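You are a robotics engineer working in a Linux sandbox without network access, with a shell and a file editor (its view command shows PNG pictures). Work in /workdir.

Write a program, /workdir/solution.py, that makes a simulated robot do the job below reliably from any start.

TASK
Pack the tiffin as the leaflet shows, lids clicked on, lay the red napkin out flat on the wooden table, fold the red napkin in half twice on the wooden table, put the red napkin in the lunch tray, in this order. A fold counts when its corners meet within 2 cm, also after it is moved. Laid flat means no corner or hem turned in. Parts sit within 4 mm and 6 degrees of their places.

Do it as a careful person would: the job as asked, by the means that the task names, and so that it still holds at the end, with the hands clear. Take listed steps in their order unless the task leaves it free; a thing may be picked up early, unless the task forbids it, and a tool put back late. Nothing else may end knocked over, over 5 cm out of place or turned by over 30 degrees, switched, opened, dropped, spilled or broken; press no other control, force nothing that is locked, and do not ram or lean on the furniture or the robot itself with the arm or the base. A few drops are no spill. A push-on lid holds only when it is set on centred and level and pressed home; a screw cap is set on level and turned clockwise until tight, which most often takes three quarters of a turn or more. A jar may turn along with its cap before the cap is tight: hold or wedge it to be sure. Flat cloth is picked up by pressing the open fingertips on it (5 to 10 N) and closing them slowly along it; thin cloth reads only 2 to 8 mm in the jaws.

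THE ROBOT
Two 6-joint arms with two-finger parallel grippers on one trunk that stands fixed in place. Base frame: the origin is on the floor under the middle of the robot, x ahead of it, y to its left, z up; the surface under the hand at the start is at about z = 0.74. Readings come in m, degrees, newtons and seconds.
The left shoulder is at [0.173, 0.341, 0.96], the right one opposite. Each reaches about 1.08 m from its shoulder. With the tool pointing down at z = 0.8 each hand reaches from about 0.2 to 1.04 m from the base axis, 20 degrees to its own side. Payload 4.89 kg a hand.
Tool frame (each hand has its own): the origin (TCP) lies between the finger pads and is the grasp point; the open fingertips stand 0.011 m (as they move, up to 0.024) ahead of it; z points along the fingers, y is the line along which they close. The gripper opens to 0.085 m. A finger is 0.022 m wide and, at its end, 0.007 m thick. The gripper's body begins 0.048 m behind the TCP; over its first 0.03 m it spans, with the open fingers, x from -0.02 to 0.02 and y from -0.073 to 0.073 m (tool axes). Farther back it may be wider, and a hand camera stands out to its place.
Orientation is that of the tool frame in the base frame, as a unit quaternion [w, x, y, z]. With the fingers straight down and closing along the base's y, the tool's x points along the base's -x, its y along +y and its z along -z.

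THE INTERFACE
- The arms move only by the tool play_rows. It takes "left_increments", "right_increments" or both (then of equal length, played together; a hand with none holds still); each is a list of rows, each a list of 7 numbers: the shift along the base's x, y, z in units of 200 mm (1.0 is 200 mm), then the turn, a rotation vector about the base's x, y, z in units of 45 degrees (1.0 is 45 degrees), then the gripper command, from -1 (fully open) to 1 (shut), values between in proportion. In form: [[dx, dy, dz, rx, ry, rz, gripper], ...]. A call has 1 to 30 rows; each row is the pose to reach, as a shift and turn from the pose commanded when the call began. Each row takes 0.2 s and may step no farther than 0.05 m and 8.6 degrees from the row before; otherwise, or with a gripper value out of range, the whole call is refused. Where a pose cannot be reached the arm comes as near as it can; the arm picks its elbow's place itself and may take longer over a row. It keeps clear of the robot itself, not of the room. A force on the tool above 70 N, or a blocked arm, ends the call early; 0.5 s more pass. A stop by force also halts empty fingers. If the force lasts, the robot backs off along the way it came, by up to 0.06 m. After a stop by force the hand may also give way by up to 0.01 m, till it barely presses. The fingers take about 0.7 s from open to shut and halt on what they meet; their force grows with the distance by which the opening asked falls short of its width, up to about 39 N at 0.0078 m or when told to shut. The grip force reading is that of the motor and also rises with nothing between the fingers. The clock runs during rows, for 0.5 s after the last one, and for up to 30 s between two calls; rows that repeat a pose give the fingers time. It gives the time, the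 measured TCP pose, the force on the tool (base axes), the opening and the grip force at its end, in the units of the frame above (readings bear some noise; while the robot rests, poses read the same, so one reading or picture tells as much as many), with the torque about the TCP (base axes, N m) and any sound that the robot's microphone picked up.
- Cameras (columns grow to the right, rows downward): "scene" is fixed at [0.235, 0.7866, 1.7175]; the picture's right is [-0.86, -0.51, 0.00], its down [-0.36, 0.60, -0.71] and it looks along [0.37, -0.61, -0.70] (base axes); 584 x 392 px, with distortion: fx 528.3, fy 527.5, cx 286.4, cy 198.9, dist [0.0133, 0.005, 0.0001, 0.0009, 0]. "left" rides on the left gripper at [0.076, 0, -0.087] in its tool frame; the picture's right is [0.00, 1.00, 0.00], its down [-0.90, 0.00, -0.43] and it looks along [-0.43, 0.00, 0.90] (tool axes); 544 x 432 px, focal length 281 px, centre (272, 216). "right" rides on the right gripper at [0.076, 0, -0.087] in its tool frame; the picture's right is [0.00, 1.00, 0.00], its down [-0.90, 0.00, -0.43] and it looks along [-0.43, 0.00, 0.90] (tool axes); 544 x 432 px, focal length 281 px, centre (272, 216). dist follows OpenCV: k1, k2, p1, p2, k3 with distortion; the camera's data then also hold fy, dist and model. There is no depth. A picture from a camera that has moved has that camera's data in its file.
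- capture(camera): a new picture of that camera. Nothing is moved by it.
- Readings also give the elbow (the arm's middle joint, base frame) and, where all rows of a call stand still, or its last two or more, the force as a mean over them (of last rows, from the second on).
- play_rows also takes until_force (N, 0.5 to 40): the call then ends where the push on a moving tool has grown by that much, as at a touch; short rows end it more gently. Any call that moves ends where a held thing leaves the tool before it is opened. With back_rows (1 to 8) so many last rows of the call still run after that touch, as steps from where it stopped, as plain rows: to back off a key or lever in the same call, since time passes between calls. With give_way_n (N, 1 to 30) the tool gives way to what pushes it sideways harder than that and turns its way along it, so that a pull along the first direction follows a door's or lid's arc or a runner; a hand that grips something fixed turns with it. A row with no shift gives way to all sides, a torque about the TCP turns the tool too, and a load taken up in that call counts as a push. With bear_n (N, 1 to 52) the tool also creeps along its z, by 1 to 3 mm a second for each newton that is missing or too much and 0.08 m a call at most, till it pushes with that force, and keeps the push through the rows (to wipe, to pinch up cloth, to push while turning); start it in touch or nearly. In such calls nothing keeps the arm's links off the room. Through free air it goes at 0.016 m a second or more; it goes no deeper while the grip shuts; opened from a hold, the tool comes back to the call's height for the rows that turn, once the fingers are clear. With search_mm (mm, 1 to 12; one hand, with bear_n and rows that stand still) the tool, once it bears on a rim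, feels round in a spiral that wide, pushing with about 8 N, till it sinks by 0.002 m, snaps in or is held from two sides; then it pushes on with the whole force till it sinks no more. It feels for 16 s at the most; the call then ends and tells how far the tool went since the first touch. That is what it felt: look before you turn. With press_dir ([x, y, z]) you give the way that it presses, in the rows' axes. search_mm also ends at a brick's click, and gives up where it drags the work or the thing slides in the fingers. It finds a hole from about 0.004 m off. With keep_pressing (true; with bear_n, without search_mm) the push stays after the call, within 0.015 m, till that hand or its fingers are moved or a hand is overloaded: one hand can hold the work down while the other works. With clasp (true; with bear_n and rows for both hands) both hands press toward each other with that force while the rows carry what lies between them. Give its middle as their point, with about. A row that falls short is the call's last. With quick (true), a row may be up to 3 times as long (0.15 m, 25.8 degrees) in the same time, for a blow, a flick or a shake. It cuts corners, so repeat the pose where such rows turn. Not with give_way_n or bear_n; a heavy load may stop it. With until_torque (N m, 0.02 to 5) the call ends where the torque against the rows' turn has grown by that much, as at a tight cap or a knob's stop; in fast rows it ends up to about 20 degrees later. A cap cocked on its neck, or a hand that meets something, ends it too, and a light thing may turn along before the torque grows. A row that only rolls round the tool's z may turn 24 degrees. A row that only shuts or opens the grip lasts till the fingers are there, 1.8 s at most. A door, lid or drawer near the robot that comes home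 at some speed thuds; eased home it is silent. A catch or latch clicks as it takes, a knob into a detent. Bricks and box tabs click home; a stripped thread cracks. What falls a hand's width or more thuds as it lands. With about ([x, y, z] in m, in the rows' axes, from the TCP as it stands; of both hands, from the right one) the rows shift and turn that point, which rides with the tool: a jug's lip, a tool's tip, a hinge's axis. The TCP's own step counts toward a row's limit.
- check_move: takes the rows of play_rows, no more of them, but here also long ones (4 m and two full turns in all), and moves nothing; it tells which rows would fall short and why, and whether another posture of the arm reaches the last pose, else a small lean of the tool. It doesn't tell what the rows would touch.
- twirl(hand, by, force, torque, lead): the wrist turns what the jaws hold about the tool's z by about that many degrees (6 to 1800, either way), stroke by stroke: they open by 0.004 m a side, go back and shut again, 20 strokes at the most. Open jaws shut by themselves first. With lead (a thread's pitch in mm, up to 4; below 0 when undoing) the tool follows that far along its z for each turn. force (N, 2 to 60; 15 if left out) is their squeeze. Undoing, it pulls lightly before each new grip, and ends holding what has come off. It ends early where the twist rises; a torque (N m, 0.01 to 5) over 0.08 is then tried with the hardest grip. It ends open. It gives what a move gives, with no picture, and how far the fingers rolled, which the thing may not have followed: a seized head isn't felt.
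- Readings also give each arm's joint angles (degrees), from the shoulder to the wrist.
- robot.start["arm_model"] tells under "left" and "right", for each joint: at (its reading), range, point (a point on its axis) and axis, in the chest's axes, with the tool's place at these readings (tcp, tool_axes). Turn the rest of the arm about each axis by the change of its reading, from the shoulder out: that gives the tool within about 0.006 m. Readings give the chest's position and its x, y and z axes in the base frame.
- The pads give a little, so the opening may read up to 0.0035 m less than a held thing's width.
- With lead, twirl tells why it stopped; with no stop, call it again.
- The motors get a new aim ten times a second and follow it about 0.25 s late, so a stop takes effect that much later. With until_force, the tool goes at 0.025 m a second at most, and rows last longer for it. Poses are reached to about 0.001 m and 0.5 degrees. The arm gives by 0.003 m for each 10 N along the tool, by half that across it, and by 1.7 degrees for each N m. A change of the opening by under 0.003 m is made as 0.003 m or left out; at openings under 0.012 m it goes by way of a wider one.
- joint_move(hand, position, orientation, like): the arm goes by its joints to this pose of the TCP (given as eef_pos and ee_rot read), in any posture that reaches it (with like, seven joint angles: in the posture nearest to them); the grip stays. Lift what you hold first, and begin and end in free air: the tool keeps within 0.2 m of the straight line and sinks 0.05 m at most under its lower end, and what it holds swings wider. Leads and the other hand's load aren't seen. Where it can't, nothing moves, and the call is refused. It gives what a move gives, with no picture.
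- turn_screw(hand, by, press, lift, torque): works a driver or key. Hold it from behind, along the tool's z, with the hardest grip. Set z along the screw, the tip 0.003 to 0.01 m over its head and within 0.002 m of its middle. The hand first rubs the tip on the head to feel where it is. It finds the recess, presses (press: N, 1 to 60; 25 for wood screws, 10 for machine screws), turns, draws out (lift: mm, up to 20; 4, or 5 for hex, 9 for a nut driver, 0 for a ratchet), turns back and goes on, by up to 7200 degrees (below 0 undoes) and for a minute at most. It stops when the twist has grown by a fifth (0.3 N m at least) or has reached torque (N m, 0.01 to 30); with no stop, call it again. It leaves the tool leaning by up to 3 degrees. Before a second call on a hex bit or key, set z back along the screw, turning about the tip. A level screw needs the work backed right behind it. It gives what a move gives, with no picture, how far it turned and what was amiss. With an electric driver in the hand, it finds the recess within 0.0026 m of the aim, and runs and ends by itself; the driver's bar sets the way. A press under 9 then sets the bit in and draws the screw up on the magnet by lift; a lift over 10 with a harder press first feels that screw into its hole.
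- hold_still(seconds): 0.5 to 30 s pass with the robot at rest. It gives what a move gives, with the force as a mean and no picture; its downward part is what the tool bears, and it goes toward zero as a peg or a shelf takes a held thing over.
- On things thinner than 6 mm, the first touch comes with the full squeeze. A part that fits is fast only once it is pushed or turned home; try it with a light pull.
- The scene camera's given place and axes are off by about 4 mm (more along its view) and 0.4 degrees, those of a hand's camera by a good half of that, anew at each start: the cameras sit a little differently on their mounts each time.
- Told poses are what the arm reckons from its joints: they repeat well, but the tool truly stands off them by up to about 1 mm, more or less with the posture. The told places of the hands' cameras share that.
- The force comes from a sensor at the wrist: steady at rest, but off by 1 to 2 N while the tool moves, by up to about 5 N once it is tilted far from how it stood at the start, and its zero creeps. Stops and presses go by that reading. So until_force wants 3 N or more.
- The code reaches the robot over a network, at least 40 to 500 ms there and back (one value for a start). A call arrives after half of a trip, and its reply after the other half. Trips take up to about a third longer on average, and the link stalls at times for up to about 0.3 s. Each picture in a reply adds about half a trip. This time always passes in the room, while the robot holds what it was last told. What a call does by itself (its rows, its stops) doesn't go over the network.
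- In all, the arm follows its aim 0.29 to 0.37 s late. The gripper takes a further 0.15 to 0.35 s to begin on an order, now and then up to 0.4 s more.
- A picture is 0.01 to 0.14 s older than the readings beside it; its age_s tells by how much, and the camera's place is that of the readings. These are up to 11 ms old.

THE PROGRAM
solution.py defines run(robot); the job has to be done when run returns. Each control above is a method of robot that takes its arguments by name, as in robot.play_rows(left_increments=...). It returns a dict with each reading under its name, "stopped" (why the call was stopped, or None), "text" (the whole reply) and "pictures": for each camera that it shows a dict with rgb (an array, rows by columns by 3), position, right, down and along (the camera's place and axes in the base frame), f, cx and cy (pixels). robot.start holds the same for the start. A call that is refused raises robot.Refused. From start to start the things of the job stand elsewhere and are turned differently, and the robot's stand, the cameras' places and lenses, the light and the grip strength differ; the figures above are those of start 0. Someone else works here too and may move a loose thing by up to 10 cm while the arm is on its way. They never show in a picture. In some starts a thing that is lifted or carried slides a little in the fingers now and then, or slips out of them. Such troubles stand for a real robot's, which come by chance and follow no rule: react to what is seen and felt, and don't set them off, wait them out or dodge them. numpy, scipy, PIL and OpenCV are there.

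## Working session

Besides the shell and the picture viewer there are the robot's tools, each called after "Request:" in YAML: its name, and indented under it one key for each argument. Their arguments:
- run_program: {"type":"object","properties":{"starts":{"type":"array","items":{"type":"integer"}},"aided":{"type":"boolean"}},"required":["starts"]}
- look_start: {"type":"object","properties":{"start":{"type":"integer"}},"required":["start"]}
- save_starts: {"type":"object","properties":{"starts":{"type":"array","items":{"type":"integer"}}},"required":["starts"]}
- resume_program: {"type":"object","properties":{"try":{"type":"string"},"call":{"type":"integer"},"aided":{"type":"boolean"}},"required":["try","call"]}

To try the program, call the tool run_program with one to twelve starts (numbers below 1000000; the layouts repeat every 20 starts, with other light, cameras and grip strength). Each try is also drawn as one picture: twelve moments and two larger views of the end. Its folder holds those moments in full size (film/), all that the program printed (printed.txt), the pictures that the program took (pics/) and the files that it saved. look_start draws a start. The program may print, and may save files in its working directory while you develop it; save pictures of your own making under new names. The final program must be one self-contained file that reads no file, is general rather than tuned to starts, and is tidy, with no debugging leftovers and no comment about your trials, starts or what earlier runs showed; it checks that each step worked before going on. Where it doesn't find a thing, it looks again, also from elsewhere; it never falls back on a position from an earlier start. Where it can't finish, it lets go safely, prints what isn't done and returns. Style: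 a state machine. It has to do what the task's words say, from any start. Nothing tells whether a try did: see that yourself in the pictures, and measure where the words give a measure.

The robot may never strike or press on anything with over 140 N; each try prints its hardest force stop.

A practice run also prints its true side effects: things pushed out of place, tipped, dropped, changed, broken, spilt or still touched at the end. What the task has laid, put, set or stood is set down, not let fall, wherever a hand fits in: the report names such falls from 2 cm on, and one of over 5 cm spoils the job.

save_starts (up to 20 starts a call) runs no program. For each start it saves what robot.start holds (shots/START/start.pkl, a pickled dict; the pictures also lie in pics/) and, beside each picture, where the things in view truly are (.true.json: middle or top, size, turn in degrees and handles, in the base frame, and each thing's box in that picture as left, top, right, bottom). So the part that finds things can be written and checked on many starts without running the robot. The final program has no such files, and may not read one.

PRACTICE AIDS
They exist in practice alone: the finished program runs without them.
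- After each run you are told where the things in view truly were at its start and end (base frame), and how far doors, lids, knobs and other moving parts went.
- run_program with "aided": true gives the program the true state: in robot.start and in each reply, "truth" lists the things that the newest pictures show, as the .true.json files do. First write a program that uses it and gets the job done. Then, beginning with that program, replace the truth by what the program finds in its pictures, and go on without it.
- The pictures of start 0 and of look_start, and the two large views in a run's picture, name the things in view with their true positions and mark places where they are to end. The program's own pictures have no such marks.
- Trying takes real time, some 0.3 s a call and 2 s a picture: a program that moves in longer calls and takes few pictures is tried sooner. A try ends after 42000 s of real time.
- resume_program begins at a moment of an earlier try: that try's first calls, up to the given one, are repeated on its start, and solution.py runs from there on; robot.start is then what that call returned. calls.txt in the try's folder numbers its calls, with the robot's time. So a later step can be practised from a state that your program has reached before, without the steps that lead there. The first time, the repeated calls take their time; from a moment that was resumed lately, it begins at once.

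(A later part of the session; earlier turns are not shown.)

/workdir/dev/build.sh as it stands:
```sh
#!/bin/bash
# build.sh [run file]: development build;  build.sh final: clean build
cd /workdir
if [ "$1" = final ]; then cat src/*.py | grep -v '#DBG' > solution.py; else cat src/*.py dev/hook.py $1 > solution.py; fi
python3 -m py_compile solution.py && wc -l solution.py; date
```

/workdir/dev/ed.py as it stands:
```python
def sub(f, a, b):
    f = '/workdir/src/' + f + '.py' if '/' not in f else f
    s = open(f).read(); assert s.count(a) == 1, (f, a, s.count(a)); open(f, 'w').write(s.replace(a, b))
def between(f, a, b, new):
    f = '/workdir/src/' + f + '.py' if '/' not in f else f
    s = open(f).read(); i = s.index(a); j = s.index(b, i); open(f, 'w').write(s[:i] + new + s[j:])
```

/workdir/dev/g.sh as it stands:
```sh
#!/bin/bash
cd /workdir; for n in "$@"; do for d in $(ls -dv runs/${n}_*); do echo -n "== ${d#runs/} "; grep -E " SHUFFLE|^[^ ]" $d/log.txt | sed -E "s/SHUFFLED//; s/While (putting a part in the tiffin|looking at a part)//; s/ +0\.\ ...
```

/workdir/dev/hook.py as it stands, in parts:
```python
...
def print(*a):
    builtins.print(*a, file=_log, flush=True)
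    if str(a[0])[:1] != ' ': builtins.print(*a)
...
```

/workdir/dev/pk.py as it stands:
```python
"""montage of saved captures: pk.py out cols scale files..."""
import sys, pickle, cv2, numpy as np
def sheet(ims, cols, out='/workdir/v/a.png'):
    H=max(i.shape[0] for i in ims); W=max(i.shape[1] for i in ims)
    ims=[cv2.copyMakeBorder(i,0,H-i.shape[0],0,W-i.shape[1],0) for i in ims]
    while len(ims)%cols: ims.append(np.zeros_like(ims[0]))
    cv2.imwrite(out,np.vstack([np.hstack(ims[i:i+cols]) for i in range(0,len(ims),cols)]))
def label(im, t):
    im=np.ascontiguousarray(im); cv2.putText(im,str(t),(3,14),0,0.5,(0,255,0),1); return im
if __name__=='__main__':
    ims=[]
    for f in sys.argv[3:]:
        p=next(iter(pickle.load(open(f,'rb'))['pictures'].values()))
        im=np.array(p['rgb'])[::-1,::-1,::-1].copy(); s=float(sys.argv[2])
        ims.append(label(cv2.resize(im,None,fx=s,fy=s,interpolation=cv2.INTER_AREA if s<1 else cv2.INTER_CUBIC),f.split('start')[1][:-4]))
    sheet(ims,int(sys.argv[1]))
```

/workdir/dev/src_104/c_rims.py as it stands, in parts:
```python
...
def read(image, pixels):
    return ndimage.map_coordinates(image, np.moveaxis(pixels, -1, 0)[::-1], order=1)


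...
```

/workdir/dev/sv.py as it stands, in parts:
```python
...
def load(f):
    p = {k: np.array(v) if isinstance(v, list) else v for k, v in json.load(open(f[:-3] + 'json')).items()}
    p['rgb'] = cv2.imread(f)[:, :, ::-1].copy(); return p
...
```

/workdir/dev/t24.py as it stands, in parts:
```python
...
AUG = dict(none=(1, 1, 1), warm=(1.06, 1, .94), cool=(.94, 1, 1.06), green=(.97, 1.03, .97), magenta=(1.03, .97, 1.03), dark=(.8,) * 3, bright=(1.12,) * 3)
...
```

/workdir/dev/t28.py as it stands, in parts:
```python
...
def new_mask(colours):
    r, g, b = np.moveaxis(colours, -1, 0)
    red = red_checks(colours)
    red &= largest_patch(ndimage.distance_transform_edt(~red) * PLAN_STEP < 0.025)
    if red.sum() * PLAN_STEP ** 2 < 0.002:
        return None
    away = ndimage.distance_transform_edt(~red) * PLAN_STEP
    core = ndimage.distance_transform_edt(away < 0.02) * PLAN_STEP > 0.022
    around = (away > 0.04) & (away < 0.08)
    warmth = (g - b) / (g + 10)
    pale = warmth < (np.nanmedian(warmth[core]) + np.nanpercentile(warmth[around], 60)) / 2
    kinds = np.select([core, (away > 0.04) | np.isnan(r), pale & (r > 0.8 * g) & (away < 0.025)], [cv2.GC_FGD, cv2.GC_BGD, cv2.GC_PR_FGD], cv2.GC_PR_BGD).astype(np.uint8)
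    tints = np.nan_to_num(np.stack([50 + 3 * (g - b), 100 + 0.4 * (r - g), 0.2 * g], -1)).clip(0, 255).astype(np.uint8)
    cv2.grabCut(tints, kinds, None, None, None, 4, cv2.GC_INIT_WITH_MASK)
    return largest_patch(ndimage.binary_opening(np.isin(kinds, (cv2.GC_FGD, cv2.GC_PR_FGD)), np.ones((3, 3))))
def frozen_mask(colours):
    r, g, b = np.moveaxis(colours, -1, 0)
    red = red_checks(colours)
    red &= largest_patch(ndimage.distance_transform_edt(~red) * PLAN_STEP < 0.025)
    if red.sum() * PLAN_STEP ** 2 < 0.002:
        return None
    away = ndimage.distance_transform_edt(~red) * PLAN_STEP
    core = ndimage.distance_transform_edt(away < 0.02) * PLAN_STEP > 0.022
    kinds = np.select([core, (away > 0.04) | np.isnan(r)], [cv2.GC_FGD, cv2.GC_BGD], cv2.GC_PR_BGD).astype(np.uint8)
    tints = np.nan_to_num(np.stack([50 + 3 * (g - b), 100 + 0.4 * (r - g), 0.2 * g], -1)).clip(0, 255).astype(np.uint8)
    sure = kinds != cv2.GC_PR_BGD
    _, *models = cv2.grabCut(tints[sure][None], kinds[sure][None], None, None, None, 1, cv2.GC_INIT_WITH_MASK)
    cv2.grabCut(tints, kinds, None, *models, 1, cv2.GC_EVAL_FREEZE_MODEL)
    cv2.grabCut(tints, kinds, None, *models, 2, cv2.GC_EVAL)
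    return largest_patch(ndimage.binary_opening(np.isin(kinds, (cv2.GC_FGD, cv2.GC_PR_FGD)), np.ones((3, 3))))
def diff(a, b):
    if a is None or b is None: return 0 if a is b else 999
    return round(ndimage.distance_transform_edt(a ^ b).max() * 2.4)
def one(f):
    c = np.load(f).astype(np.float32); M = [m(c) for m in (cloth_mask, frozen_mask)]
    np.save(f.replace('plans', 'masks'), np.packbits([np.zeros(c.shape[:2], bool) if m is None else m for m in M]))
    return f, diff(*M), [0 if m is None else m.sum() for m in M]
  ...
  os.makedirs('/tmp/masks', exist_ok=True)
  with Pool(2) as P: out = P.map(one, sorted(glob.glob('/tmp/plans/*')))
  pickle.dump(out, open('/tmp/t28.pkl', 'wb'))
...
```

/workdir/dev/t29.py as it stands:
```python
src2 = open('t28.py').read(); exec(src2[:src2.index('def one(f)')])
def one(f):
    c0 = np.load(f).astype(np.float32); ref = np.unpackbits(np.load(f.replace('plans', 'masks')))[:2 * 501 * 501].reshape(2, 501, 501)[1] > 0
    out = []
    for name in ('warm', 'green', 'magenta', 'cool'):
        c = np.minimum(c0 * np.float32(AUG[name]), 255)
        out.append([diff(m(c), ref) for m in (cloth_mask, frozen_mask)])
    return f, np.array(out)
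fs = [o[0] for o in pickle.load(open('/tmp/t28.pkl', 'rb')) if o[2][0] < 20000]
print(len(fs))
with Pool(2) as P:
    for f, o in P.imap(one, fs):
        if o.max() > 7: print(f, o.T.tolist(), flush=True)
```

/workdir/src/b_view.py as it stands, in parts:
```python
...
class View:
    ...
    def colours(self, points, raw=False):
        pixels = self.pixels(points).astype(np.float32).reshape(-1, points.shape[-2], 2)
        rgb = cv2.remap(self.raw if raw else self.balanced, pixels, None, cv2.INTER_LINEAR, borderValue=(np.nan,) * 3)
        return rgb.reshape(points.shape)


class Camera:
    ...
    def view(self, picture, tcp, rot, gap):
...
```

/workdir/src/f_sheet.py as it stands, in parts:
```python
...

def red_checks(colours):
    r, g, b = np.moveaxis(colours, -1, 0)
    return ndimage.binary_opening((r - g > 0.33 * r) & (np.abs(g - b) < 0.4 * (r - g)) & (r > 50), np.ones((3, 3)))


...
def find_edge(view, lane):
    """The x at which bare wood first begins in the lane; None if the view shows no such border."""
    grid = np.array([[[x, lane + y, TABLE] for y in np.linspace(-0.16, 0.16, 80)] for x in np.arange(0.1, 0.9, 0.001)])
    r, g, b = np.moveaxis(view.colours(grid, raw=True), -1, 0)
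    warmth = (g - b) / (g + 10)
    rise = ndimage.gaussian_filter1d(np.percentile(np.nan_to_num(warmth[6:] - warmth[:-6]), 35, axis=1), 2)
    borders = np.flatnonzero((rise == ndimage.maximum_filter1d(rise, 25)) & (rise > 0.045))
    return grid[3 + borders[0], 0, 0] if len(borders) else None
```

```bash
cd /workdir/dev && cat > t30.py <<'E'
src2 = open('t28.py').read(); exec(src2[:src2.index('def one(f)')])
from pk import sheet, label
ims = []
for n, a in (('266_372', 'none'), ('9_402', 'green'), ('241_384', 'green'), ('209_378', 'cool')):
    c = np.minimum(np.load(f'/tmp/plans/{n}.npy').astype(np.float32) * np.float32(AUG[a]), 255)
    im = np.nan_to_num(c)[:, :, ::-1].astype(np.uint8).copy()
    for m, col in ((cloth_mask, (255, 0, 0)), (frozen_mask, (0, 255, 0))):
        cv2.drawContours(im, cv2.findContours(m(c).astype(np.uint8), 0, 1)[0], -1, col)
    r, g, b = np.moveaxis(c, -1, 0)
    cr = lambda x: cv2.resize(x[70:290, 140:360], (400, 400))
    gr = lambda x: cv2.cvtColor(np.nan_to_num(x).clip(0, 255).astype(np.uint8), cv2.COLOR_GRAY2BGR)
    ims += [label(cr(im), n), cr(gr(50 + 3 * (g - b))), cr(gr(60 + 600 * (g - b) / (g + 10)))]
sheet([ims[i] for k in range(3) for i in range(k, 12, 3)], 4)
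E
python3 t30.py
```

```text
(no output)
```

View /workdir/v/a.png

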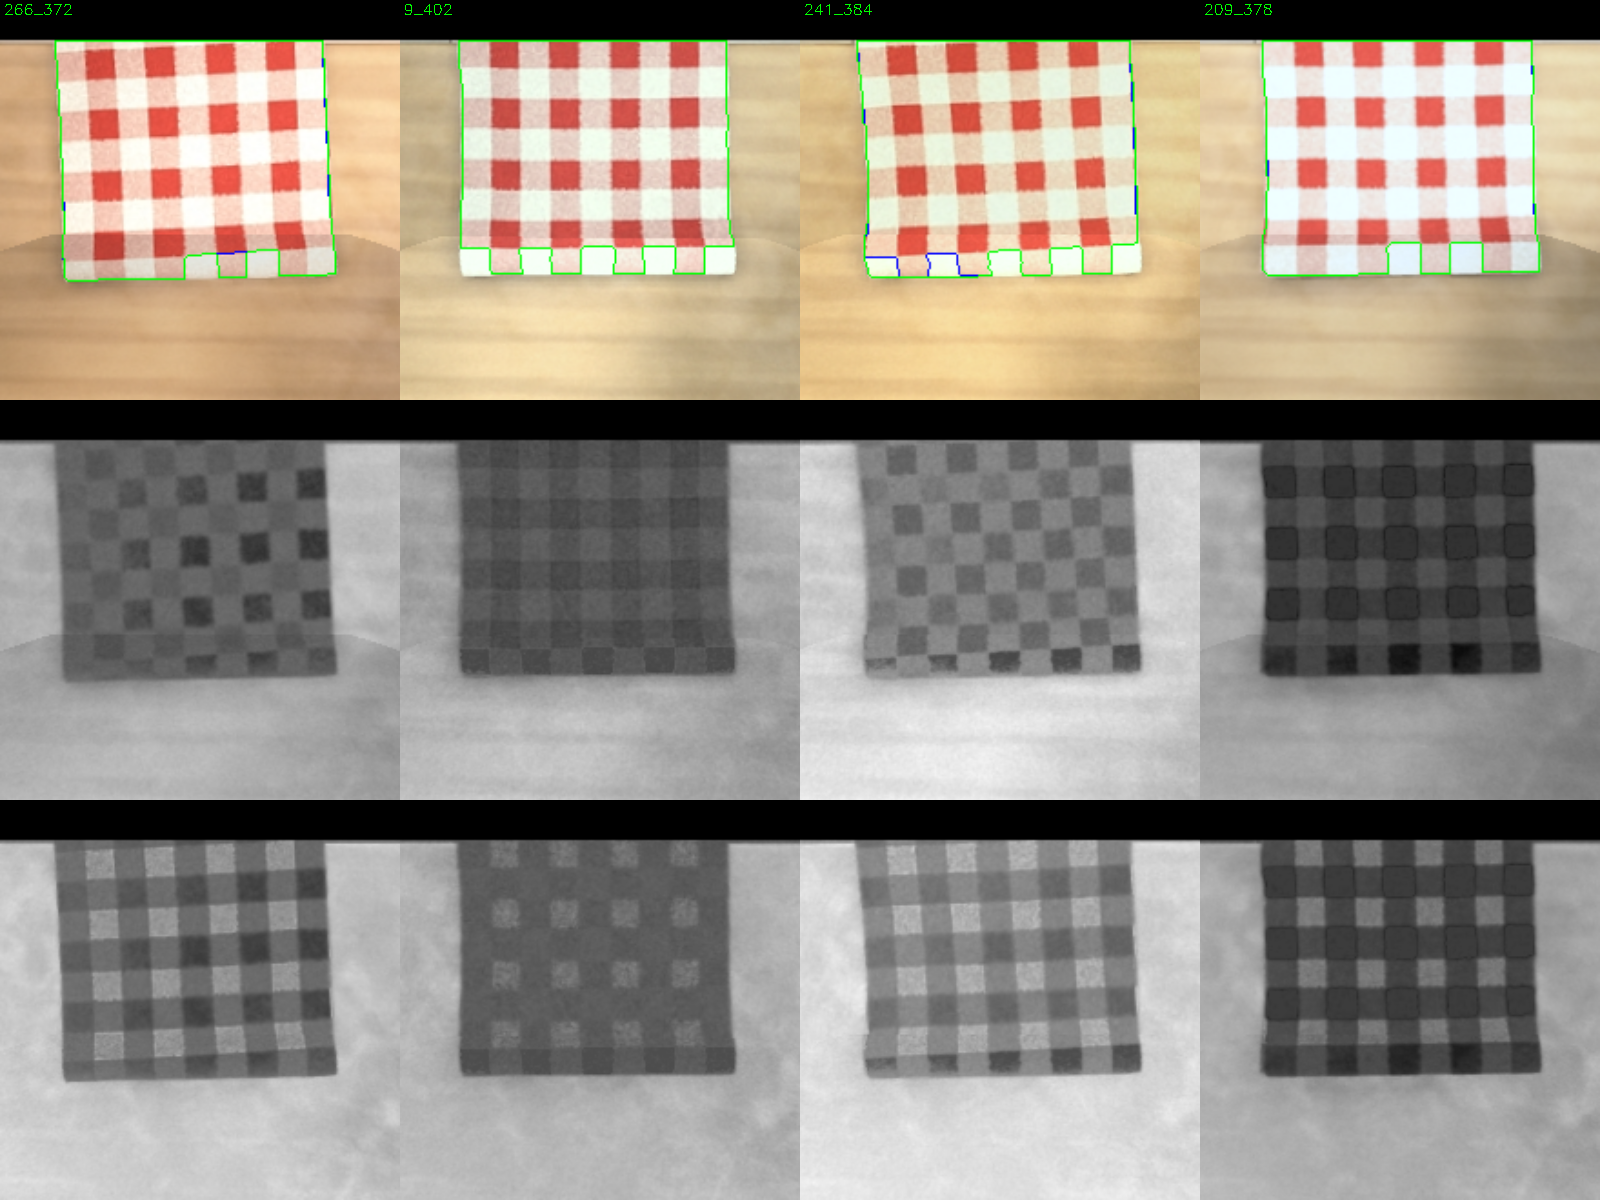

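```bash
cd /workdir/dev && python3 - <<'E'
s = open('t28.py').read()
a = s.index("    around = (away > 0.04)"); b = s.index("    tints = np.nan_to_num")
s = s[:a] + '''    beyond = (away > 0.04) | np.isnan(r)
    warmth = (g - b) / (g + 10)
    pale = (warmth < np.nanmedian(warmth[core]) + 0.03) & (away < 0.025)
    kinds = np.select([core, beyond, pale], [cv2.GC_FGD, cv2.GC_BGD, cv2.GC_PR_FGD], cv2.GC_PR_BGD).astype(np.uint8)
''' + s[b:]
open('t28.py', 'w').write(s)
E
sed -i 's/(cloth_mask, frozen_mask)/(new_mask,)/' t29.py; export OMP_NUM_THREADS=1; time python3 t29.py
cat > t31.py <<'E'
src2 = open('t28.py').read(); exec(src2[:src2.index('def one(f)')])
def one(f):
    c = np.load(f).astype(np.float32); ref = np.unpackbits(np.load(f.replace('plans', 'masks')))[:2 * 501 * 501].reshape(2, 501, 501)[0] > 0
    m = new_mask(c); return f, diff(m, ref), [ref.sum(), 0 if m is None else m.sum()]
with Pool(2) as P: out = P.map(one, sorted(glob.glob('/tmp/plans/*')))
print(len(out), np.percentile([o[1] for o in out], [50, 90, 99]), np.percentile([o[2][1] / max(o[2][0], 1) for o in out], [1, 10, 50, 90, 99]) * 100)
print([(o[0][11:-4], o[1], int(o[2][1] - o[2][0])) for o in out if o[1] > 5])
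E
time python3 t31.py
```

```text
90
/tmp/plans/266_372.npy [[19, 19, 19, 19]]
/tmp/plans/9_402.npy [[2, 2, 2, 19]]
1107 [2. 2. 5.] [ 99.4  99.8 100.1 100.5 101. ]
[('266_372', 19, 2041), ('271_295', 7, 374), ('48_tray', 36, 4358), ('51_305', 7, 484)]
real	0m56.745s
user	1m50.001s
sys	0m0.189s

real	3m5.542s
user	5m58.383s
sys	0m1.416s
```

```bash
cd /workdir/dev && sed -i "s/(('266_372', 'none'), ('9_402', 'green'), ('241_384', 'green'), ('209_378', 'cool'))/(('48_tray', 'none'), ('9_402', 'cool'), ('271_295', 'none'), ('51_305', 'none'))/; s/(frozen_mask, (0, 255, 0))/(new_mask, (0, 255, 0))/; s/x\[70:290, 140:360\]/x[50:450, 50:450]/" t30.py && python3 t30.py
```

```text
(no output)
```

View /workdir/v/a.png

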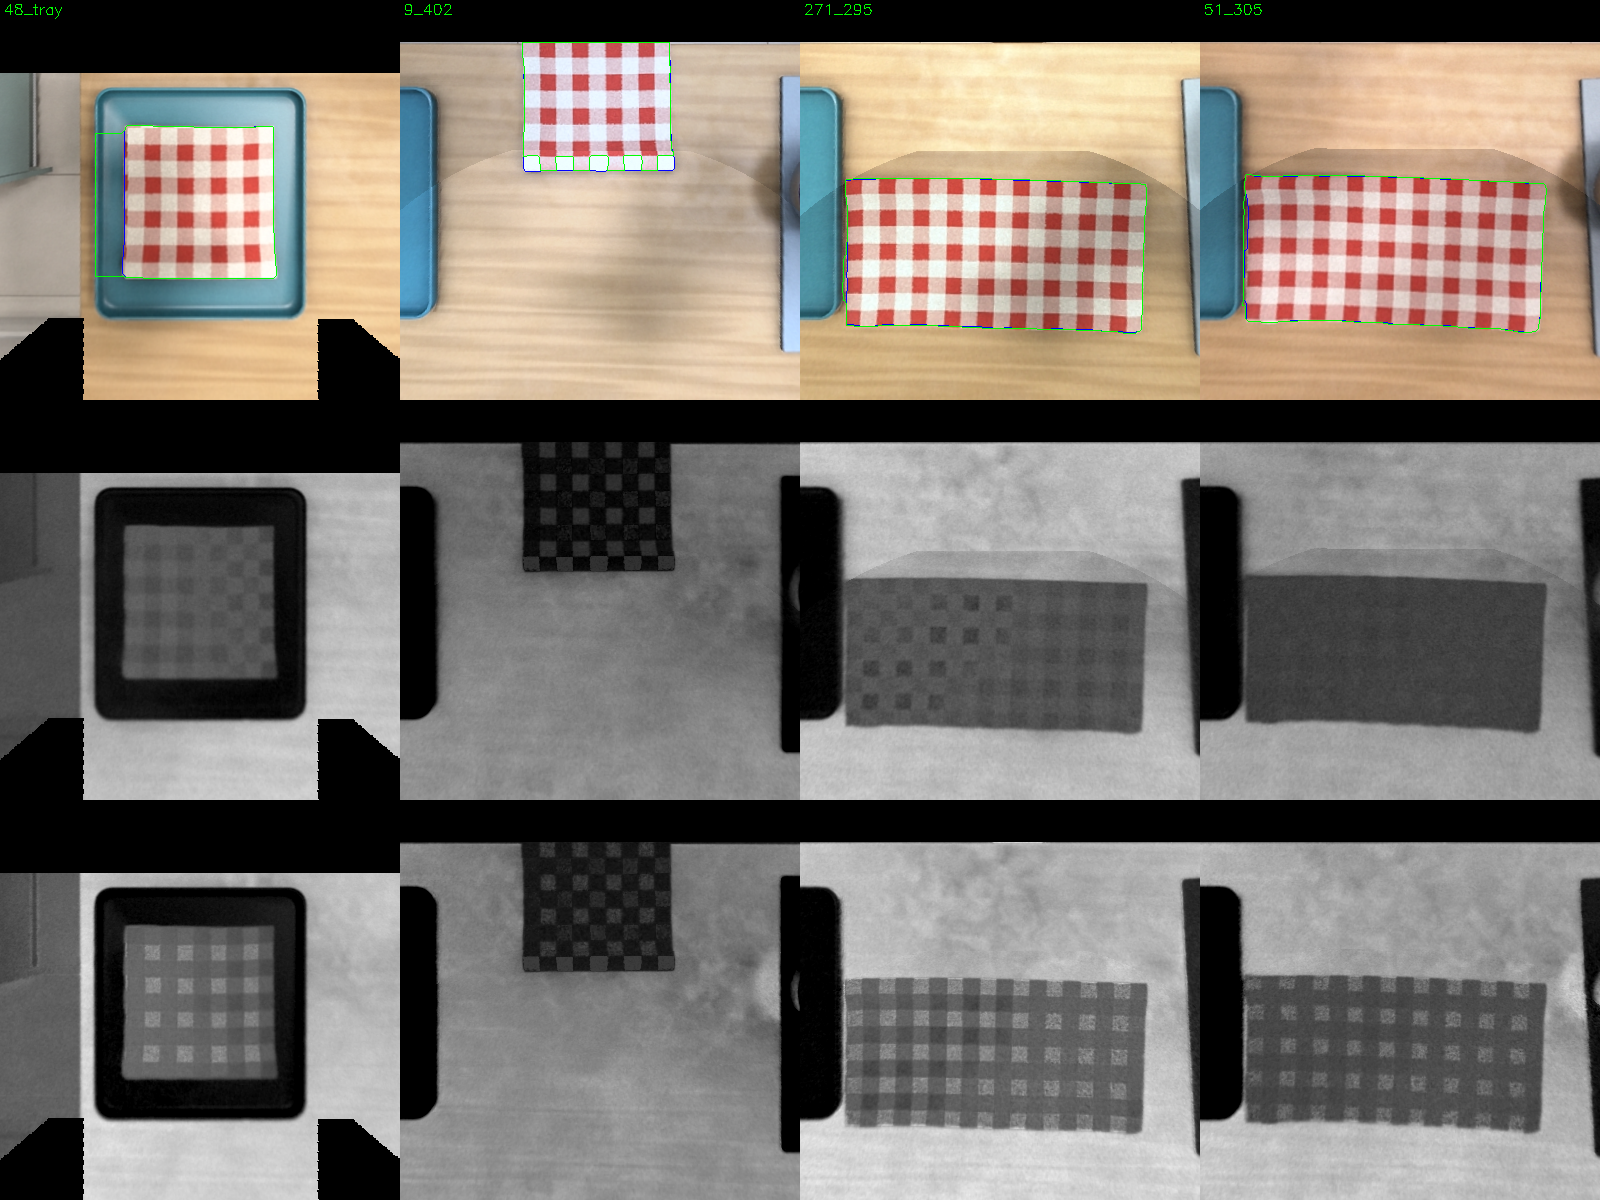

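```bash
cd /workdir/dev && python3 - <<'E'
from ed import *
sub('f_sheet', '''    kinds = np.select([core, (away > 0.04) | np.isnan(r)], [cv2.GC_FGD, cv2.GC_BGD], cv2.GC_PR_BGD).astype(np.uint8)
''', '''    pale = (away < 0.025) & (warmth(colours) < np.nanmedian(warmth(colours[core])) + 0.055) & (r > 0.85 * g)
    kinds = np.select([core, pale, (away < 0.04) & np.isfinite(r)], [cv2.GC_FGD, cv2.GC_PR_FGD, cv2.GC_PR_BGD],
                      cv2.GC_BGD).astype(np.uint8)
''')
sub('f_sheet', '''    r, g, b = np.moveaxis(view.colours(grid, raw=True), -1, 0)
    warmth = (g - b) / (g + 10)
    rise = ndimage.gaussian_filter1d(np.percentile(np.nan_to_num(warmth[6:] - warmth[:-6]), 35, axis=1), 2)
''', '''    warm = warmth(view.colours(grid, raw=True))
    rise = ndimage.gaussian_filter1d(np.percentile(np.nan_to_num(warm[6:] - warm[:-6]), 35, axis=1), 2)
''')
sub('f_sheet', '''def red_checks(colours):''', '''def warmth(colours):
    """Greater for wood than for the napkin and the floor."""
    return (colours[..., 1] - colours[..., 2]) / (colours[..., 1] + 10)


def red_checks(colours):''')
E
sed -i 's/(new_mask,)/(cloth_mask,)/' t29.py; sed -i 's/new_mask/cloth_mask/' t31.py; export OMP_NUM_THREADS=1; python3 t29.py; python3 t31.py
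```

```text
90
/tmp/plans/266_372.npy [[19, 19, 19, 18]]
1107 [2. 2. 5.] [ 99.5  99.8 100.1 100.7 101.4]
[('266_372', 19, 2082), ('271_295', 7, 369), ('51_305', 7, 628)]
```

```bash
cd /workdir && dev/build.sh final && python3 -m pyflakes solution.py; diff dev/solution_104.py solution.py; cat dev/f.sh dev/g.sh | head -40
```

```text
1993 solution.py
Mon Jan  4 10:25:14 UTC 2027
136c136
<         self.wood_sum = self.WOOD.copy()
---
>         self.warm = 200 * self.WOOD[None]   # the wood-like colours seen so far
139c139
<         colours = np.asarray(picture['rgb'], float)[::3, ::3].reshape(-1, 3)
---
>         colours = np.asarray(picture['rgb'], float)[::8, ::8].reshape(-1, 3)
141,144c141,145
<         wood = colours[(r > 120) & (r < 245) & (g > 0.68 * r) & (g < r) & (b > 0.35 * r) & (b < 0.85 * g)]
<         if len(wood):
<             self.wood_sum += len(wood) * np.median(wood / wood[:, :1], 0)
<         gains = self.WOOD / self.wood_sum
---
>         self.warm = np.vstack([self.warm, colours[(r > 100) & (g > 0.68 * r) & (g < r) & (b > 0.4 * r) & (b < 0.9 * g)]])
>         # Under warm light the floor is among these colours; the wood's are the deeper ones.
>         tints = self.warm / self.warm[:, :1]
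>         wood = (tints[:, 2] < 1.2 * np.percentile(tints[:, 2], 20)) & (self.warm[:, 0] < 250)
>         gains = self.WOOD / np.median(tints[wood], 0)
746a748
>         """Finds the patch that has the tint seen between the parts."""
748a751,753
>         between = np.linalg.norm(grid - middle, axis=-1) < 0.1
>         for part, disc in self.places.items():
>             between &= np.linalg.norm(grid - at(disc.centre, BOARD), axis=-1) > part.radius + 0.01
750,752c755,758
<             r, g, b = np.moveaxis(self.look_from(at(middle + [shift, 0, 0], 1.08)).colours(grid), -1, 0)
<             self.board = patch_corners(grid, (b > 1.04 * r) & (b < 1.35 * r) & (g > r) & (r > 60))
<             if self.board is not None and depth_inside(self.board, self.board.mean(0)) > TIN.radius:
---
>             r, g, b = np.moveaxis(self.look_from(at(middle + [shift, 0, 0], 1.08)).colours(grid) + 1, -1, 0)
>             g, b = g / np.nanmedian((g / r)[between]), b / np.nanmedian((b / r)[between])
>             self.board = patch_corners(grid, (b > 0.94 * r) & (b < 1.2 * r) & (g > 0.95 * r) & (r > 60))
>             if self.board is not None and TIN.radius < depth_inside(self.board, self.board.mean(0)) < 0.2:
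1268a1275,1279
> def warmth(colours):
>     """Greater for wood than for the napkin and the floor."""
>     return (colours[..., 1] - colours[..., 2]) / (colours[..., 1] + 10)
> 
> 
1283c1294,1296
<     kinds = np.select([core, (away > 0.04) | np.isnan(r)], [cv2.GC_FGD, cv2.GC_BGD], cv2.GC_PR_BGD).astype(np.uint8)
---
>     pale = (away < 0.025) & (warmth(colours) < np.nanmedian(warmth(colours[core])) + 0.055) & (r > 0.85 * g)
>     kinds = np.select([core, pale, (away < 0.04) & np.isfinite(r)], [cv2.GC_FGD, cv2.GC_PR_FGD, cv2.GC_PR_BGD],
>                       cv2.GC_BGD).astype(np.uint8)
1360,1367c1373,1379
< def find_wood(view, point, way, reach, half_width):
<     """Where bare wood begins on a line through a point; None if the view shows no such border within reach."""
<     line = point + np.arange(-reach, reach, 0.001)[:, None] * way
<     grid = line[:, None] + np.linspace(-half_width, half_width, 80)[:, None] * np.cross(UP, way)
<     r, g, b = np.moveaxis(view.colours(grid, raw=True), -1, 0)
<     warmth = (g - b) / (g + 10)
<     rise = ndimage.gaussian_filter1d(np.percentile(np.nan_to_num(warmth[6:] - warmth[:-6]), 35, axis=1), 2)
<     return line[3 + rise.argmax()] if rise.max() > 0.045 else None
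---
> def find_edge(view, lane):
>     """The x at which bare wood first begins in the lane; None if the view shows no such border."""
>     grid = np.array([[[x, lane + y, TABLE] for y in np.linspace(-0.16, 0.16, 80)] for x in np.arange(0.1, 0.9, 0.001)])
>     warm = warmth(view.colours(grid, raw=True))
>     rise = ndimage.gaussian_filter1d(np.percentile(np.nan_to_num(warm[6:] - warm[:-6]), 35, axis=1), 2)
>     borders = np.flatnonzero((rise == ndimage.maximum_filter1d(rise, 25)) & (rise > 0.045))
>     return grid[3 + borders[0], 0, 0] if len(borders) else None
1552,1555c1564,1565
<             view = self.look_over(LEFT, [self.tray[:, 0].mean() - back, self.lane], -10)
<             edge = find_wood(view, np.array([0.5, self.lane, TABLE]), AHEAD, 0.4, 0.16)
<             if edge is not None:
<                 self.edge = edge[0]
---
>             self.edge = find_edge(self.look_over(LEFT, [self.tray[:, 0].mean() - back, self.lane], -10), self.lane)
>             if self.edge is not None:
#!/bin/bash
cd /workdir; for n in "$@"; do for d in $(ls -dv runs/${n}_*); do echo "== $d"; grep -E " DROP|PEEK left|  any |^[^ ]" $d/log.txt | grep -v "slipped out" | sed -E "s/gap 0.*//; s/While (putting a part in the tiffin|looking at a part)//; s/\(\[[^]]*\], //; s/any [a-z ]*\[[^]]*\]/any/; s/ +/ /g" | tr '\n' ';' | cut -c1-900; done; done
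#!/bin/bash
cd /workdir; for n in "$@"; do for d in $(ls -dv runs/${n}_*); do echo -n "== ${d#runs/} "; grep -E " SHUFFLE|^[^ ]" $d/log.txt | sed -E "s/SHUFFLED//; s/While (putting a part in the tiffin|looking at a part)//; s/ +0\.\]/]/; s/ +/ /g" | tr '\n' ';' | cut -c1-700;  sed -n '/BEGIN/,$p' $d/log.txt | grep -E "^  measure" | grep -vE "tilt [01]\." | sed -E 's/measure//; s/\[.*\]//; s/ +/ /g' | tr '\n' ';'; echo; done; done
python3.13: No module named pyflakes
```

Request:
run_program:
  starts: [273,276,277,278,279,280,281,282,283,284,285,286]

```text
start 273: the program ran to its end; ended at 608 s after 356 calls; force stops 0; side effects: none; picture: runs/105_start273/film.png
truly, at the start (base frame, m): bottom tiffin tin middle [0.576, 0.219, 0.771], turned -90.0 degrees; mini mayo tub middle [0.432, 0.317, 0.76], turned -93.0 degrees; cooling ring middle [0.581, 0.351, 0.758], turned -90.0 degrees; cutlet tin middle [0.714, 0.219, 0.773], turned -90.0 degrees; white tub lid middle [0.464, 0.175, 0.755], turned -19.0 degrees; tiffin lid middle [0.714, 0.349, 0.765], turned -90.0 degrees; red napkin middle [0.634, -0.043, 0.754], its own corners [[0.801, 0.041, 0.741], [0.794, -0.139, 0.744], [0.469, -0.128, 0.741], [0.473, 0.037, 0.742]], 40% lying open; wooden table top [0.792, -0.045, 0.74], turned -90.0 degrees; lunch tray top [0.577, -0.374, 0.744], turned -90.0 degrees; tiffin board middle [0.606, 0.283, 0.744], turned -90.0 degrees; lunch tray middle [0.577, -0.374, 0.749], turned -90.0 degrees; tiffin leaflet middle [0.981, 0.075, 0.873], turned -90.0 degrees
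truly, at the end (base frame, m): bottom tiffin tin middle [0.577, 0.219, 0.771], turned -90.0 degrees; cutlet tin middle [0.576, 0.218, 0.812], turned -90.0 degrees; tiffin lid middle [0.576, 0.218, 0.847], turned -90.0 degrees; red napkin middle [0.574, -0.377, 0.746], its own corners [[0.49, -0.463, 0.748], [0.488, -0.463, 0.745], [0.489, -0.463, 0.746], [0.488, -0.462, 0.748]], 26% lying open; wooden table top [0.792, -0.045, 0.74], turned -90.0 degrees; lunch tray top [0.577, -0.374, 0.744], turned -90.0 degrees; lunch tray middle [0.577, -0.374, 0.749], turned -90.0 degrees; tiffin board middle [0.606, 0.283, 0.744], turned -90.0 degrees

start 276: the program ran to its end; ended at 632 s after 362 calls; force stops 0; side effects: none; picture: runs/105_start276/film.png
truly, at the start (base frame, m): bottom tiffin tin middle [0.599, 0.126, 0.771], turned -49.0 degrees; mini mayo tub middle [0.543, 0.335, 0.762], turned -146.0 degrees; cooling ring middle [0.681, 0.301, 0.758], turned -90.0 degrees; cutlet tin middle [0.814, 0.169, 0.773], turned -90.0 degrees; white tub lid middle [0.556, 0.25, 0.755], turned 65.0 degrees; tiffin lid middle [0.814, 0.299, 0.765], turned -90.0 degrees; red napkin middle [0.734, -0.093, 0.754], its own corners [[0.901, -0.009, 0.741], [0.894, -0.189, 0.744], [0.569, -0.178, 0.741], [0.573, -0.013, 0.742]], 40% lying open; wooden table top [0.892, -0.095, 0.74], turned -90.0 degrees; lunch tray top [0.691, -0.423, 0.744], turned -90.0 degrees; lunch tray middle [0.691, -0.423, 0.749], turned -90.0 degrees; tiffin board middle [0.706, 0.233, 0.744], turned -90.0 degrees
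truly, at the end (base frame, m): bottom tiffin tin middle [0.637, 0.18, 0.771], turned -50.0 degrees; cutlet tin middle [0.637, 0.18, 0.812], turned -89.0 degrees; tiffin lid middle [0.637, 0.18, 0.847], turned -90.0 degrees; red napkin middle [0.695, -0.421, 0.746], its own corners [[0.616, -0.511, 0.747], [0.607, -0.508, 0.745], [0.607, -0.502, 0.746], [0.613, -0.507, 0.747]], 26% lying open; wooden table top [0.892, -0.095, 0.74], turned -90.0 degrees; lunch tray top [0.691, -0.423, 0.744], turned -90.0 degrees; lunch tray middle [0.691, -0.423, 0.749], turned -90.0 degrees; tiffin board middle [0.706, 0.233, 0.744], turned -90.0 degrees

start 277: the program ran to its end; ended at 582 s after 344 calls; force stops 0; side effects: none; picture: runs/105_start277/film.png
truly, at the start (base frame, m): bottom tiffin tin middle [0.676, 0.269, 0.771], turned -90.0 degrees; mini mayo tub middle [0.56, 0.361, 0.762], turned -123.0 degrees; cooling ring middle [0.681, 0.401, 0.758], turned -90.0 degrees; cutlet tin middle [0.814, 0.269, 0.773], turned -90.0 degrees; white tub lid middle [0.566, 0.259, 0.755], turned -45.0 degrees; tiffin lid middle [0.814, 0.399, 0.765], turned -90.0 degrees; red napkin middle [0.734, 0.007, 0.754], its own corners [[0.901, 0.091, 0.741], [0.894, -0.089, 0.744], [0.569, -0.078, 0.741], [0.573, 0.087, 0.742]], 40% lying open; wooden table top [0.892, 0.005, 0.74], turned -90.0 degrees; lunch tray top [0.691, -0.323, 0.744], turned -90.0 degrees; tiffin board middle [0.706, 0.333, 0.744], turned -90.0 degrees; lunch tray middle [0.691, -0.323, 0.749], turned -90.0 degrees
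truly, at the end (base frame, m): bottom tiffin tin middle [0.677, 0.269, 0.771], turned -90.0 degrees; cutlet tin middle [0.676, 0.268, 0.812], turned -89.0 degrees; tiffin lid middle [0.676, 0.268, 0.847], turned -90.0 degrees; red napkin middle [0.691, -0.323, 0.746], its own corners [[0.613, -0.413, 0.747], [0.602, -0.407, 0.745], [0.603, -0.403, 0.746], [0.607, -0.41, 0.747]], 26% lying open; wooden table top [0.892, 0.005, 0.74], turned -90.0 degrees; lunch tray top [0.691, -0.323, 0.744], turned -90.0 degrees; lunch tray middle [0.691, -0.323, 0.749], turned -90.0 degrees; tiffin board middle [0.706, 0.333, 0.744], turned -90.0 degrees

start 278: the program ran to its end; ended at 691 s after 359 calls; force stops 0; side effects: none; picture: runs/105_start278/film.png
truly, at the start (base frame, m): bottom tiffin tin middle [0.625, 0.214, 0.771], turned -91.0 degrees; mini mayo tub middle [0.501, 0.302, 0.762], turned 57.0 degrees; cooling ring middle [0.632, 0.346, 0.758], turned -91.0 degrees; cutlet tin middle [0.763, 0.212, 0.773], turned -91.0 degrees; white tub lid middle [0.488, 0.162, 0.752], turned -99.0 degrees; tiffin lid middle [0.765, 0.342, 0.765], turned -91.0 degrees; red napkin middle [0.684, -0.043, 0.754], its own corners [[0.851, 0.041, 0.741], [0.844, -0.139, 0.744], [0.519, -0.128, 0.741], [0.523, 0.037, 0.742]], 40% lying open; wooden table top [0.842, -0.045, 0.74], turned -90.0 degrees; lunch tray top [0.641, -0.373, 0.744], turned -90.0 degrees; tiffin board middle [0.656, 0.277, 0.744], turned -91.0 degrees; lunch tray middle [0.641, -0.373, 0.749], turned -90.0 degrees; tiffin leaflet middle [1.031, 0.075, 0.873], turned -90.0 degrees
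truly, at the end (base frame, m): bottom tiffin tin middle [0.626, 0.213, 0.771], turned -91.0 degrees; cutlet tin middle [0.626, 0.213, 0.812], turned -91.0 degrees; tiffin lid middle [0.626, 0.213, 0.847], turned -91.0 degrees; red napkin middle [0.638, -0.375, 0.746], its own corners [[0.56, -0.466, 0.748], [0.551, -0.461, 0.745], [0.552, -0.46, 0.746], [0.553, -0.461, 0.749]], 26% lying open; wooden table top [0.842, -0.045, 0.74], turned -90.0 degrees; lunch tray top [0.641, -0.373, 0.744], turned -90.0 degrees; lunch tray middle [0.641, -0.373, 0.749], turned -90.0 degrees; tiffin board middle [0.656, 0.277, 0.744], turned -91.0 degrees

start 279: the program ran to its end; ended at 602 s after 365 calls; force stops 0; side effects: none; picture: runs/105_start279/film.png
truly, at the start (base frame, m): bottom tiffin tin middle [0.576, 0.169, 0.771], turned -90.0 degrees; mini mayo tub middle [0.449, 0.321, 0.762], turned 167.0 degrees; cooling ring middle [0.581, 0.301, 0.758], turned -90.0 degrees; cutlet tin middle [0.714, 0.169, 0.773], turned -90.0 degrees; white tub lid middle [0.444, 0.11, 0.752], turned -18.0 degrees; tiffin lid middle [0.714, 0.299, 0.765], turned -90.0 degrees; red napkin middle [0.634, -0.093, 0.754], its own corners [[0.801, -0.009, 0.741], [0.794, -0.188, 0.744], [0.469, -0.178, 0.741], [0.473, -0.013, 0.742]], 40% lying open; wooden table top [0.793, -0.095, 0.74], turned -90.0 degrees; lunch tray top [0.591, -0.423, 0.744], turned -90.0 degrees; tiffin board middle [0.606, 0.233, 0.744], turned -90.0 degrees; lunch tray middle [0.591, -0.423, 0.749], turned -90.0 degrees; tiffin leaflet middle [0.981, 0.025, 0.873], turned -90.0 degrees
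truly, at the end (base frame, m): bottom tiffin tin middle [0.577, 0.169, 0.771], turned -90.0 degrees; cutlet tin middle [0.576, 0.168, 0.812], turned -90.0 degrees; tiffin lid middle [0.576, 0.168, 0.847], turned -90.0 degrees; red napkin middle [0.587, -0.428, 0.746], its own corners [[0.507, -0.514, 0.748], [0.502, -0.516, 0.745], [0.503, -0.514, 0.746], [0.502, -0.51, 0.748]], 25% lying open; wooden table top [0.793, -0.095, 0.74], turned -90.0 degrees; lunch tray top [0.591, -0.423, 0.744], turned -90.0 degrees; lunch tray middle [0.591, -0.423, 0.749], turned -90.0 degrees; tiffin board middle [0.606, 0.233, 0.744], turned -90.0 degrees

start 280: the program ran to its end; ended at 817 s after 390 calls; force stops 0; side effects: none; picture: runs/105_start280/film.png
truly, at the start (base frame, m): bottom tiffin tin middle [0.676, 0.269, 0.771], turned -90.0 degrees; mini mayo tub middle [0.575, 0.343, 0.762], turned 104.0 degrees; cooling ring middle [0.681, 0.401, 0.758], turned -90.0 degrees; cutlet tin middle [0.814, 0.269, 0.773], turned -90.0 degrees; white tub lid middle [0.556, 0.26, 0.755], turned -48.0 degrees; tiffin lid middle [0.814, 0.399, 0.765], turned -90.0 degrees; red napkin middle [0.734, 0.007, 0.754], its own corners [[0.901, 0.091, 0.741], [0.894, -0.089, 0.744], [0.569, -0.078, 0.741], [0.573, 0.087, 0.742]], 40% lying open; wooden table top [0.892, 0.005, 0.74], turned -90.0 degrees; lunch tray top [0.665, -0.324, 0.744], turned -89.0 degrees; tiffin board middle [0.706, 0.333, 0.744], turned -90.0 degrees; lunch tray middle [0.665, -0.324, 0.749], turned -89.0 degrees
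truly, at the end (base frame, m): bottom tiffin tin middle [0.677, 0.269, 0.771], turned -90.0 degrees; cutlet tin middle [0.677, 0.268, 0.812], turned -90.0 degrees; tiffin lid middle [0.677, 0.268, 0.847], turned -90.0 degrees; red napkin middle [0.667, -0.327, 0.746], its own corners [[0.59, -0.415, 0.754], [0.58, -0.414, 0.745], [0.58, -0.41, 0.745], [0.582, -0.409, 0.749]], 26% lying open; wooden table top [0.892, 0.005, 0.74], turned -90.0 degrees; lunch tray top [0.665, -0.324, 0.744], turned -89.0 degrees; lunch tray middle [0.665, -0.324, 0.749], turned -89.0 degrees; tiffin board middle [0.706, 0.333, 0.744], turned -90.0 degrees
While putting a part in the tiffin: the mayo tub does not go into its place
While putting a part in the tiffin: the tiffin lid slipped out of the fingers

start 281: the program ran to its end; ended at 694 s after 381 calls; force stops 0; side effects: none; picture: runs/105_start281/film.png
truly, at the start (base frame, m): bottom tiffin tin middle [0.576, 0.119, 0.771], turned -90.0 degrees; mini mayo tub middle [0.446, 0.218, 0.762], turned -34.0 degrees; cooling ring middle [0.581, 0.251, 0.758], turned -90.0 degrees; cutlet tin middle [0.714, 0.119, 0.773], turned -90.0 degrees; white tub lid middle [0.471, 0.113, 0.755], turned 20.0 degrees; tiffin lid middle [0.714, 0.249, 0.765], turned -90.0 degrees; red napkin middle [0.634, -0.143, 0.754], its own corners [[0.801, -0.059, 0.741], [0.794, -0.239, 0.744], [0.469, -0.228, 0.741], [0.473, -0.063, 0.742]], 40% lying open; wooden table top [0.792, -0.145, 0.74], turned -90.0 degrees; lunch tray top [0.591, -0.473, 0.744], turned -90.0 degrees; tiffin board middle [0.606, 0.183, 0.744], turned -90.0 degrees; lunch tray middle [0.591, -0.473, 0.749], turned -90.0 degrees
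truly, at the end (base frame, m): bottom tiffin tin middle [0.577, 0.119, 0.771], turned -90.0 degrees; cutlet tin middle [0.577, 0.118, 0.812], turned -91.0 degrees; tiffin lid middle [0.577, 0.118, 0.847], turned -90.0 degrees; red napkin middle [0.589, -0.475, 0.746], its own corners [[0.506, -0.564, 0.748], [0.502, -0.557, 0.745], [0.501, -0.557, 0.746], [0.503, -0.56, 0.748]], 27% lying open; wooden table top [0.792, -0.145, 0.74], turned -90.0 degrees; lunch tray top [0.591, -0.473, 0.744], turned -90.0 degrees; lunch tray middle [0.591, -0.473, 0.749], turned -90.0 degrees; tiffin board middle [0.606, 0.183, 0.744], turned -90.0 degrees
While putting a part in the tiffin: the cutlet tin no longer stands where it did

start 282: the program ran to its end; ended at 587 s after 349 calls; force stops 0; side effects: none; picture: runs/105_start282/film.png
truly, at the start (base frame, m): bottom tiffin tin middle [0.626, 0.169, 0.771], turned -90.0 degrees; mini mayo tub middle [0.539, 0.349, 0.762], turned -172.0 degrees; cooling ring middle [0.631, 0.301, 0.758], turned -90.0 degrees; cutlet tin middle [0.764, 0.169, 0.773], turned -90.0 degrees; white tub lid middle [0.492, 0.264, 0.755], turned -20.0 degrees; tiffin lid middle [0.764, 0.299, 0.765], turned -90.0 degrees; red napkin middle [0.684, -0.093, 0.754], its own corners [[0.851, -0.009, 0.741], [0.844, -0.188, 0.744], [0.519, -0.178, 0.741], [0.523, -0.013, 0.742]], 40% lying open; wooden table top [0.843, -0.095, 0.74], turned -90.0 degrees; lunch tray top [0.641, -0.423, 0.744], turned -90.0 degrees; lunch tray middle [0.641, -0.423, 0.749], turned -90.0 degrees; tiffin board middle [0.656, 0.233, 0.744], turned -90.0 degrees
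truly, at the end (base frame, m): bottom tiffin tin middle [0.627, 0.169, 0.771], turned -90.0 degrees; cutlet tin middle [0.626, 0.169, 0.812], turned -90.0 degrees; tiffin lid middle [0.626, 0.169, 0.847], turned -90.0 degrees; red napkin middle [0.644, -0.423, 0.746], its own corners [[0.565, -0.512, 0.748], [0.559, -0.511, 0.745], [0.559, -0.51, 0.746], [0.559, -0.51, 0.748]], 26% lying open; wooden table top [0.843, -0.095, 0.74], turned -90.0 degrees; lunch tray top [0.641, -0.423, 0.744], turned -90.0 degrees; lunch tray middle [0.641, -0.423, 0.749], turned -90.0 degrees; tiffin board middle [0.656, 0.233, 0.744], turned -90.0 degrees

start 283: the program ran to its end; ended at 764 s after 402 calls; force stops 1, the hardest at 70 N; side effects: none; picture: runs/105_start283/film.png
truly, at the start (base frame, m): bottom tiffin tin middle [0.576, 0.169, 0.771], turned -90.0 degrees; mini mayo tub middle [0.46, 0.103, 0.76], turned 32.0 degrees; cooling ring middle [0.581, 0.301, 0.758], turned -90.0 degrees; cutlet tin middle [0.714, 0.169, 0.773], turned -90.0 degrees; white tub lid middle [0.443, 0.223, 0.755], turned 40.0 degrees; tiffin lid middle [0.714, 0.299, 0.765], turned -90.0 degrees; red napkin middle [0.634, -0.093, 0.754], its own corners [[0.801, -0.009, 0.741], [0.794, -0.189, 0.744], [0.469, -0.178, 0.741], [0.473, -0.013, 0.742]], 40% lying open; wooden table top [0.792, -0.095, 0.74], turned -90.0 degrees; lunch tray top [0.591, -0.423, 0.744], turned -90.0 degrees; lunch tray middle [0.591, -0.423, 0.749], turned -90.0 degrees; tiffin board middle [0.606, 0.233, 0.744], turned -90.0 degrees
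truly, at the end (base frame, m): bottom tiffin tin middle [0.577, 0.169, 0.771], turned -90.0 degrees; cutlet tin middle [0.576, 0.169, 0.812], turned -89.0 degrees; tiffin lid middle [0.576, 0.169, 0.847], turned -90.0 degrees; red napkin middle [0.592, -0.422, 0.746], its own corners [[0.508, -0.51, 0.749], [0.505, -0.51, 0.745], [0.504, -0.504, 0.746], [0.506, -0.506, 0.748]], 25% lying open; wooden table top [0.792, -0.095, 0.74], turned -90.0 degrees; lunch tray top [0.591, -0.423, 0.744], turned -90.0 degrees; lunch tray middle [0.591, -0.423, 0.749], turned -90.0 degrees; tiffin board middle [0.606, 0.233, 0.744], turned -90.0 degrees
While putting a part in the tiffin: a hand met something on its way
While putting a part in the tiffin: the cutlet tin slipped out of the fingers

start 284: the program ran to its end; ended at 702 s after 369 calls; force stops 0; side effects: none; picture: runs/105_start284/film.png
truly, at the start (base frame, m): bottom tiffin tin middle [0.724, 0.168, 0.771], turned -91.0 degrees; mini mayo tub middle [0.609, 0.326, 0.762], turned 130.0 degrees; cooling ring middle [0.732, 0.3, 0.758], turned -91.0 degrees; cutlet tin middle [0.862, 0.166, 0.773], turned -91.0 degrees; white tub lid middle [0.597, 0.097, 0.751], turned -172.0 degrees; tiffin lid middle [0.864, 0.296, 0.765], turned -91.0 degrees; red napkin middle [0.784, -0.093, 0.754], its own corners [[0.951, -0.009, 0.741], [0.944, -0.189, 0.744], [0.619, -0.178, 0.741], [0.623, -0.013, 0.742]], 40% lying open; wooden table top [0.942, -0.095, 0.74], turned -90.0 degrees; lunch tray top [0.741, -0.423, 0.744], turned -90.0 degrees; tiffin board middle [0.755, 0.232, 0.744], turned -91.0 degrees
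truly, at the end (base frame, m): bottom tiffin tin middle [0.725, 0.168, 0.771], turned -91.0 degrees; cutlet tin middle [0.724, 0.167, 0.812], turned -91.0 degrees; red napkin middle [0.744, -0.429, 0.746], its own corners [[0.663, -0.516, 0.748], [0.66, -0.517, 0.745], [0.658, -0.516, 0.745], [0.658, -0.515, 0.748]], 26% lying open; wooden table top [0.942, -0.095, 0.74], turned -90.0 degrees; lunch tray top [0.741, -0.423, 0.744], turned -90.0 degrees; lunch tray middle [0.741, -0.423, 0.749], turned -90.0 degrees; tiffin board middle [0.755, 0.232, 0.744], turned -91.0 degrees

start 285: the program ran to its end; ended at 590 s after 362 calls; force stops 0; side effects: none; picture: runs/105_start285/film.png
truly, at the start (base frame, m): bottom tiffin tin middle [0.726, 0.277, 0.771], turned -90.0 degrees; mini mayo tub middle [0.581, 0.424, 0.759], turned 161.0 degrees; cooling ring middle [0.731, 0.409, 0.758], turned -90.0 degrees; cutlet tin middle [0.864, 0.277, 0.773], turned -90.0 degrees; white tub lid middle [0.592, 0.307, 0.755], turned -14.0 degrees; tiffin lid middle [0.864, 0.407, 0.765], turned -90.0 degrees; red napkin middle [0.784, 0.007, 0.754], its own corners [[0.951, 0.091, 0.741], [0.944, -0.089, 0.744], [0.619, -0.078, 0.741], [0.623, 0.087, 0.742]], 40% lying open; wooden table top [0.942, 0.005, 0.74], turned -90.0 degrees; lunch tray top [0.741, -0.323, 0.744], turned -90.0 degrees; lunch tray middle [0.741, -0.323, 0.749], turned -90.0 degrees; tiffin board middle [0.756, 0.341, 0.744], turned -90.0 degrees
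truly, at the end (base frame, m): bottom tiffin tin middle [0.727, 0.277, 0.771], turned -90.0 degrees; cutlet tin middle [0.727, 0.277, 0.812], turned -90.0 degrees; tiffin lid middle [0.727, 0.277, 0.847], turned -90.0 degrees; red napkin middle [0.745, -0.323, 0.746], its own corners [[0.667, -0.411, 0.748], [0.658, -0.411, 0.745], [0.66, -0.407, 0.746], [0.66, -0.408, 0.749]], 26% lying open; wooden table top [0.942, 0.005, 0.74], turned -90.0 degrees; lunch tray top [0.741, -0.323, 0.744], turned -90.0 degrees; lunch tray middle [0.741, -0.323, 0.749], turned -90.0 degrees; tiffin board middle [0.756, 0.341, 0.744], turned -90.0 degrees

start 286: the program ran to its end; ended at 686 s after 392 calls; force stops 0; side effects: none; picture: runs/105_start286/film.png
truly, at the start (base frame, m): bottom tiffin tin middle [0.626, 0.219, 0.771], turned -90.0 degrees; mini mayo tub middle [0.507, 0.302, 0.762], turned -4.0 degrees; cooling ring middle [0.631, 0.351, 0.758], turned -90.0 degrees; cutlet tin middle [0.764, 0.219, 0.773], turned -90.0 degrees; white tub lid middle [0.507, 0.149, 0.752], turned -59.0 degrees; tiffin lid middle [0.764, 0.349, 0.765], turned -90.0 degrees; red napkin middle [0.684, -0.043, 0.754], its own corners [[0.851, 0.041, 0.741], [0.844, -0.139, 0.744], [0.519, -0.128, 0.741], [0.523, 0.037, 0.742]], 40% lying open; wooden table top [0.842, -0.045, 0.74], turned -90.0 degrees; lunch tray top [0.641, -0.373, 0.744], turned -90.0 degrees; lunch tray middle [0.641, -0.373, 0.749], turned -90.0 degrees; tiffin board middle [0.656, 0.283, 0.744], turned -90.0 degrees
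truly, at the end (base frame, m): bottom tiffin tin middle [0.627, 0.219, 0.771], turned -90.0 degrees; cutlet tin middle [0.627, 0.218, 0.812], turned -87.0 degrees; tiffin lid middle [0.627, 0.218, 0.847], turned -90.0 degrees; red napkin middle [0.636, -0.375, 0.746], its own corners [[0.551, -0.461, 0.748], [0.549, -0.456, 0.745], [0.549, -0.458, 0.745], [0.548, -0.458, 0.748]], 28% lying open; wooden table top [0.842, -0.045, 0.74], turned -90.0 degrees; lunch tray top [0.641, -0.373, 0.744], turned -90.0 degrees; lunch tray middle [0.641, -0.373, 0.749], turned -90.0 degrees; tiffin board middle [0.656, 0.283, 0.744], turned -90.0 degrees
While putting a part in the tiffin: the cooling ring is not between the fingers
```

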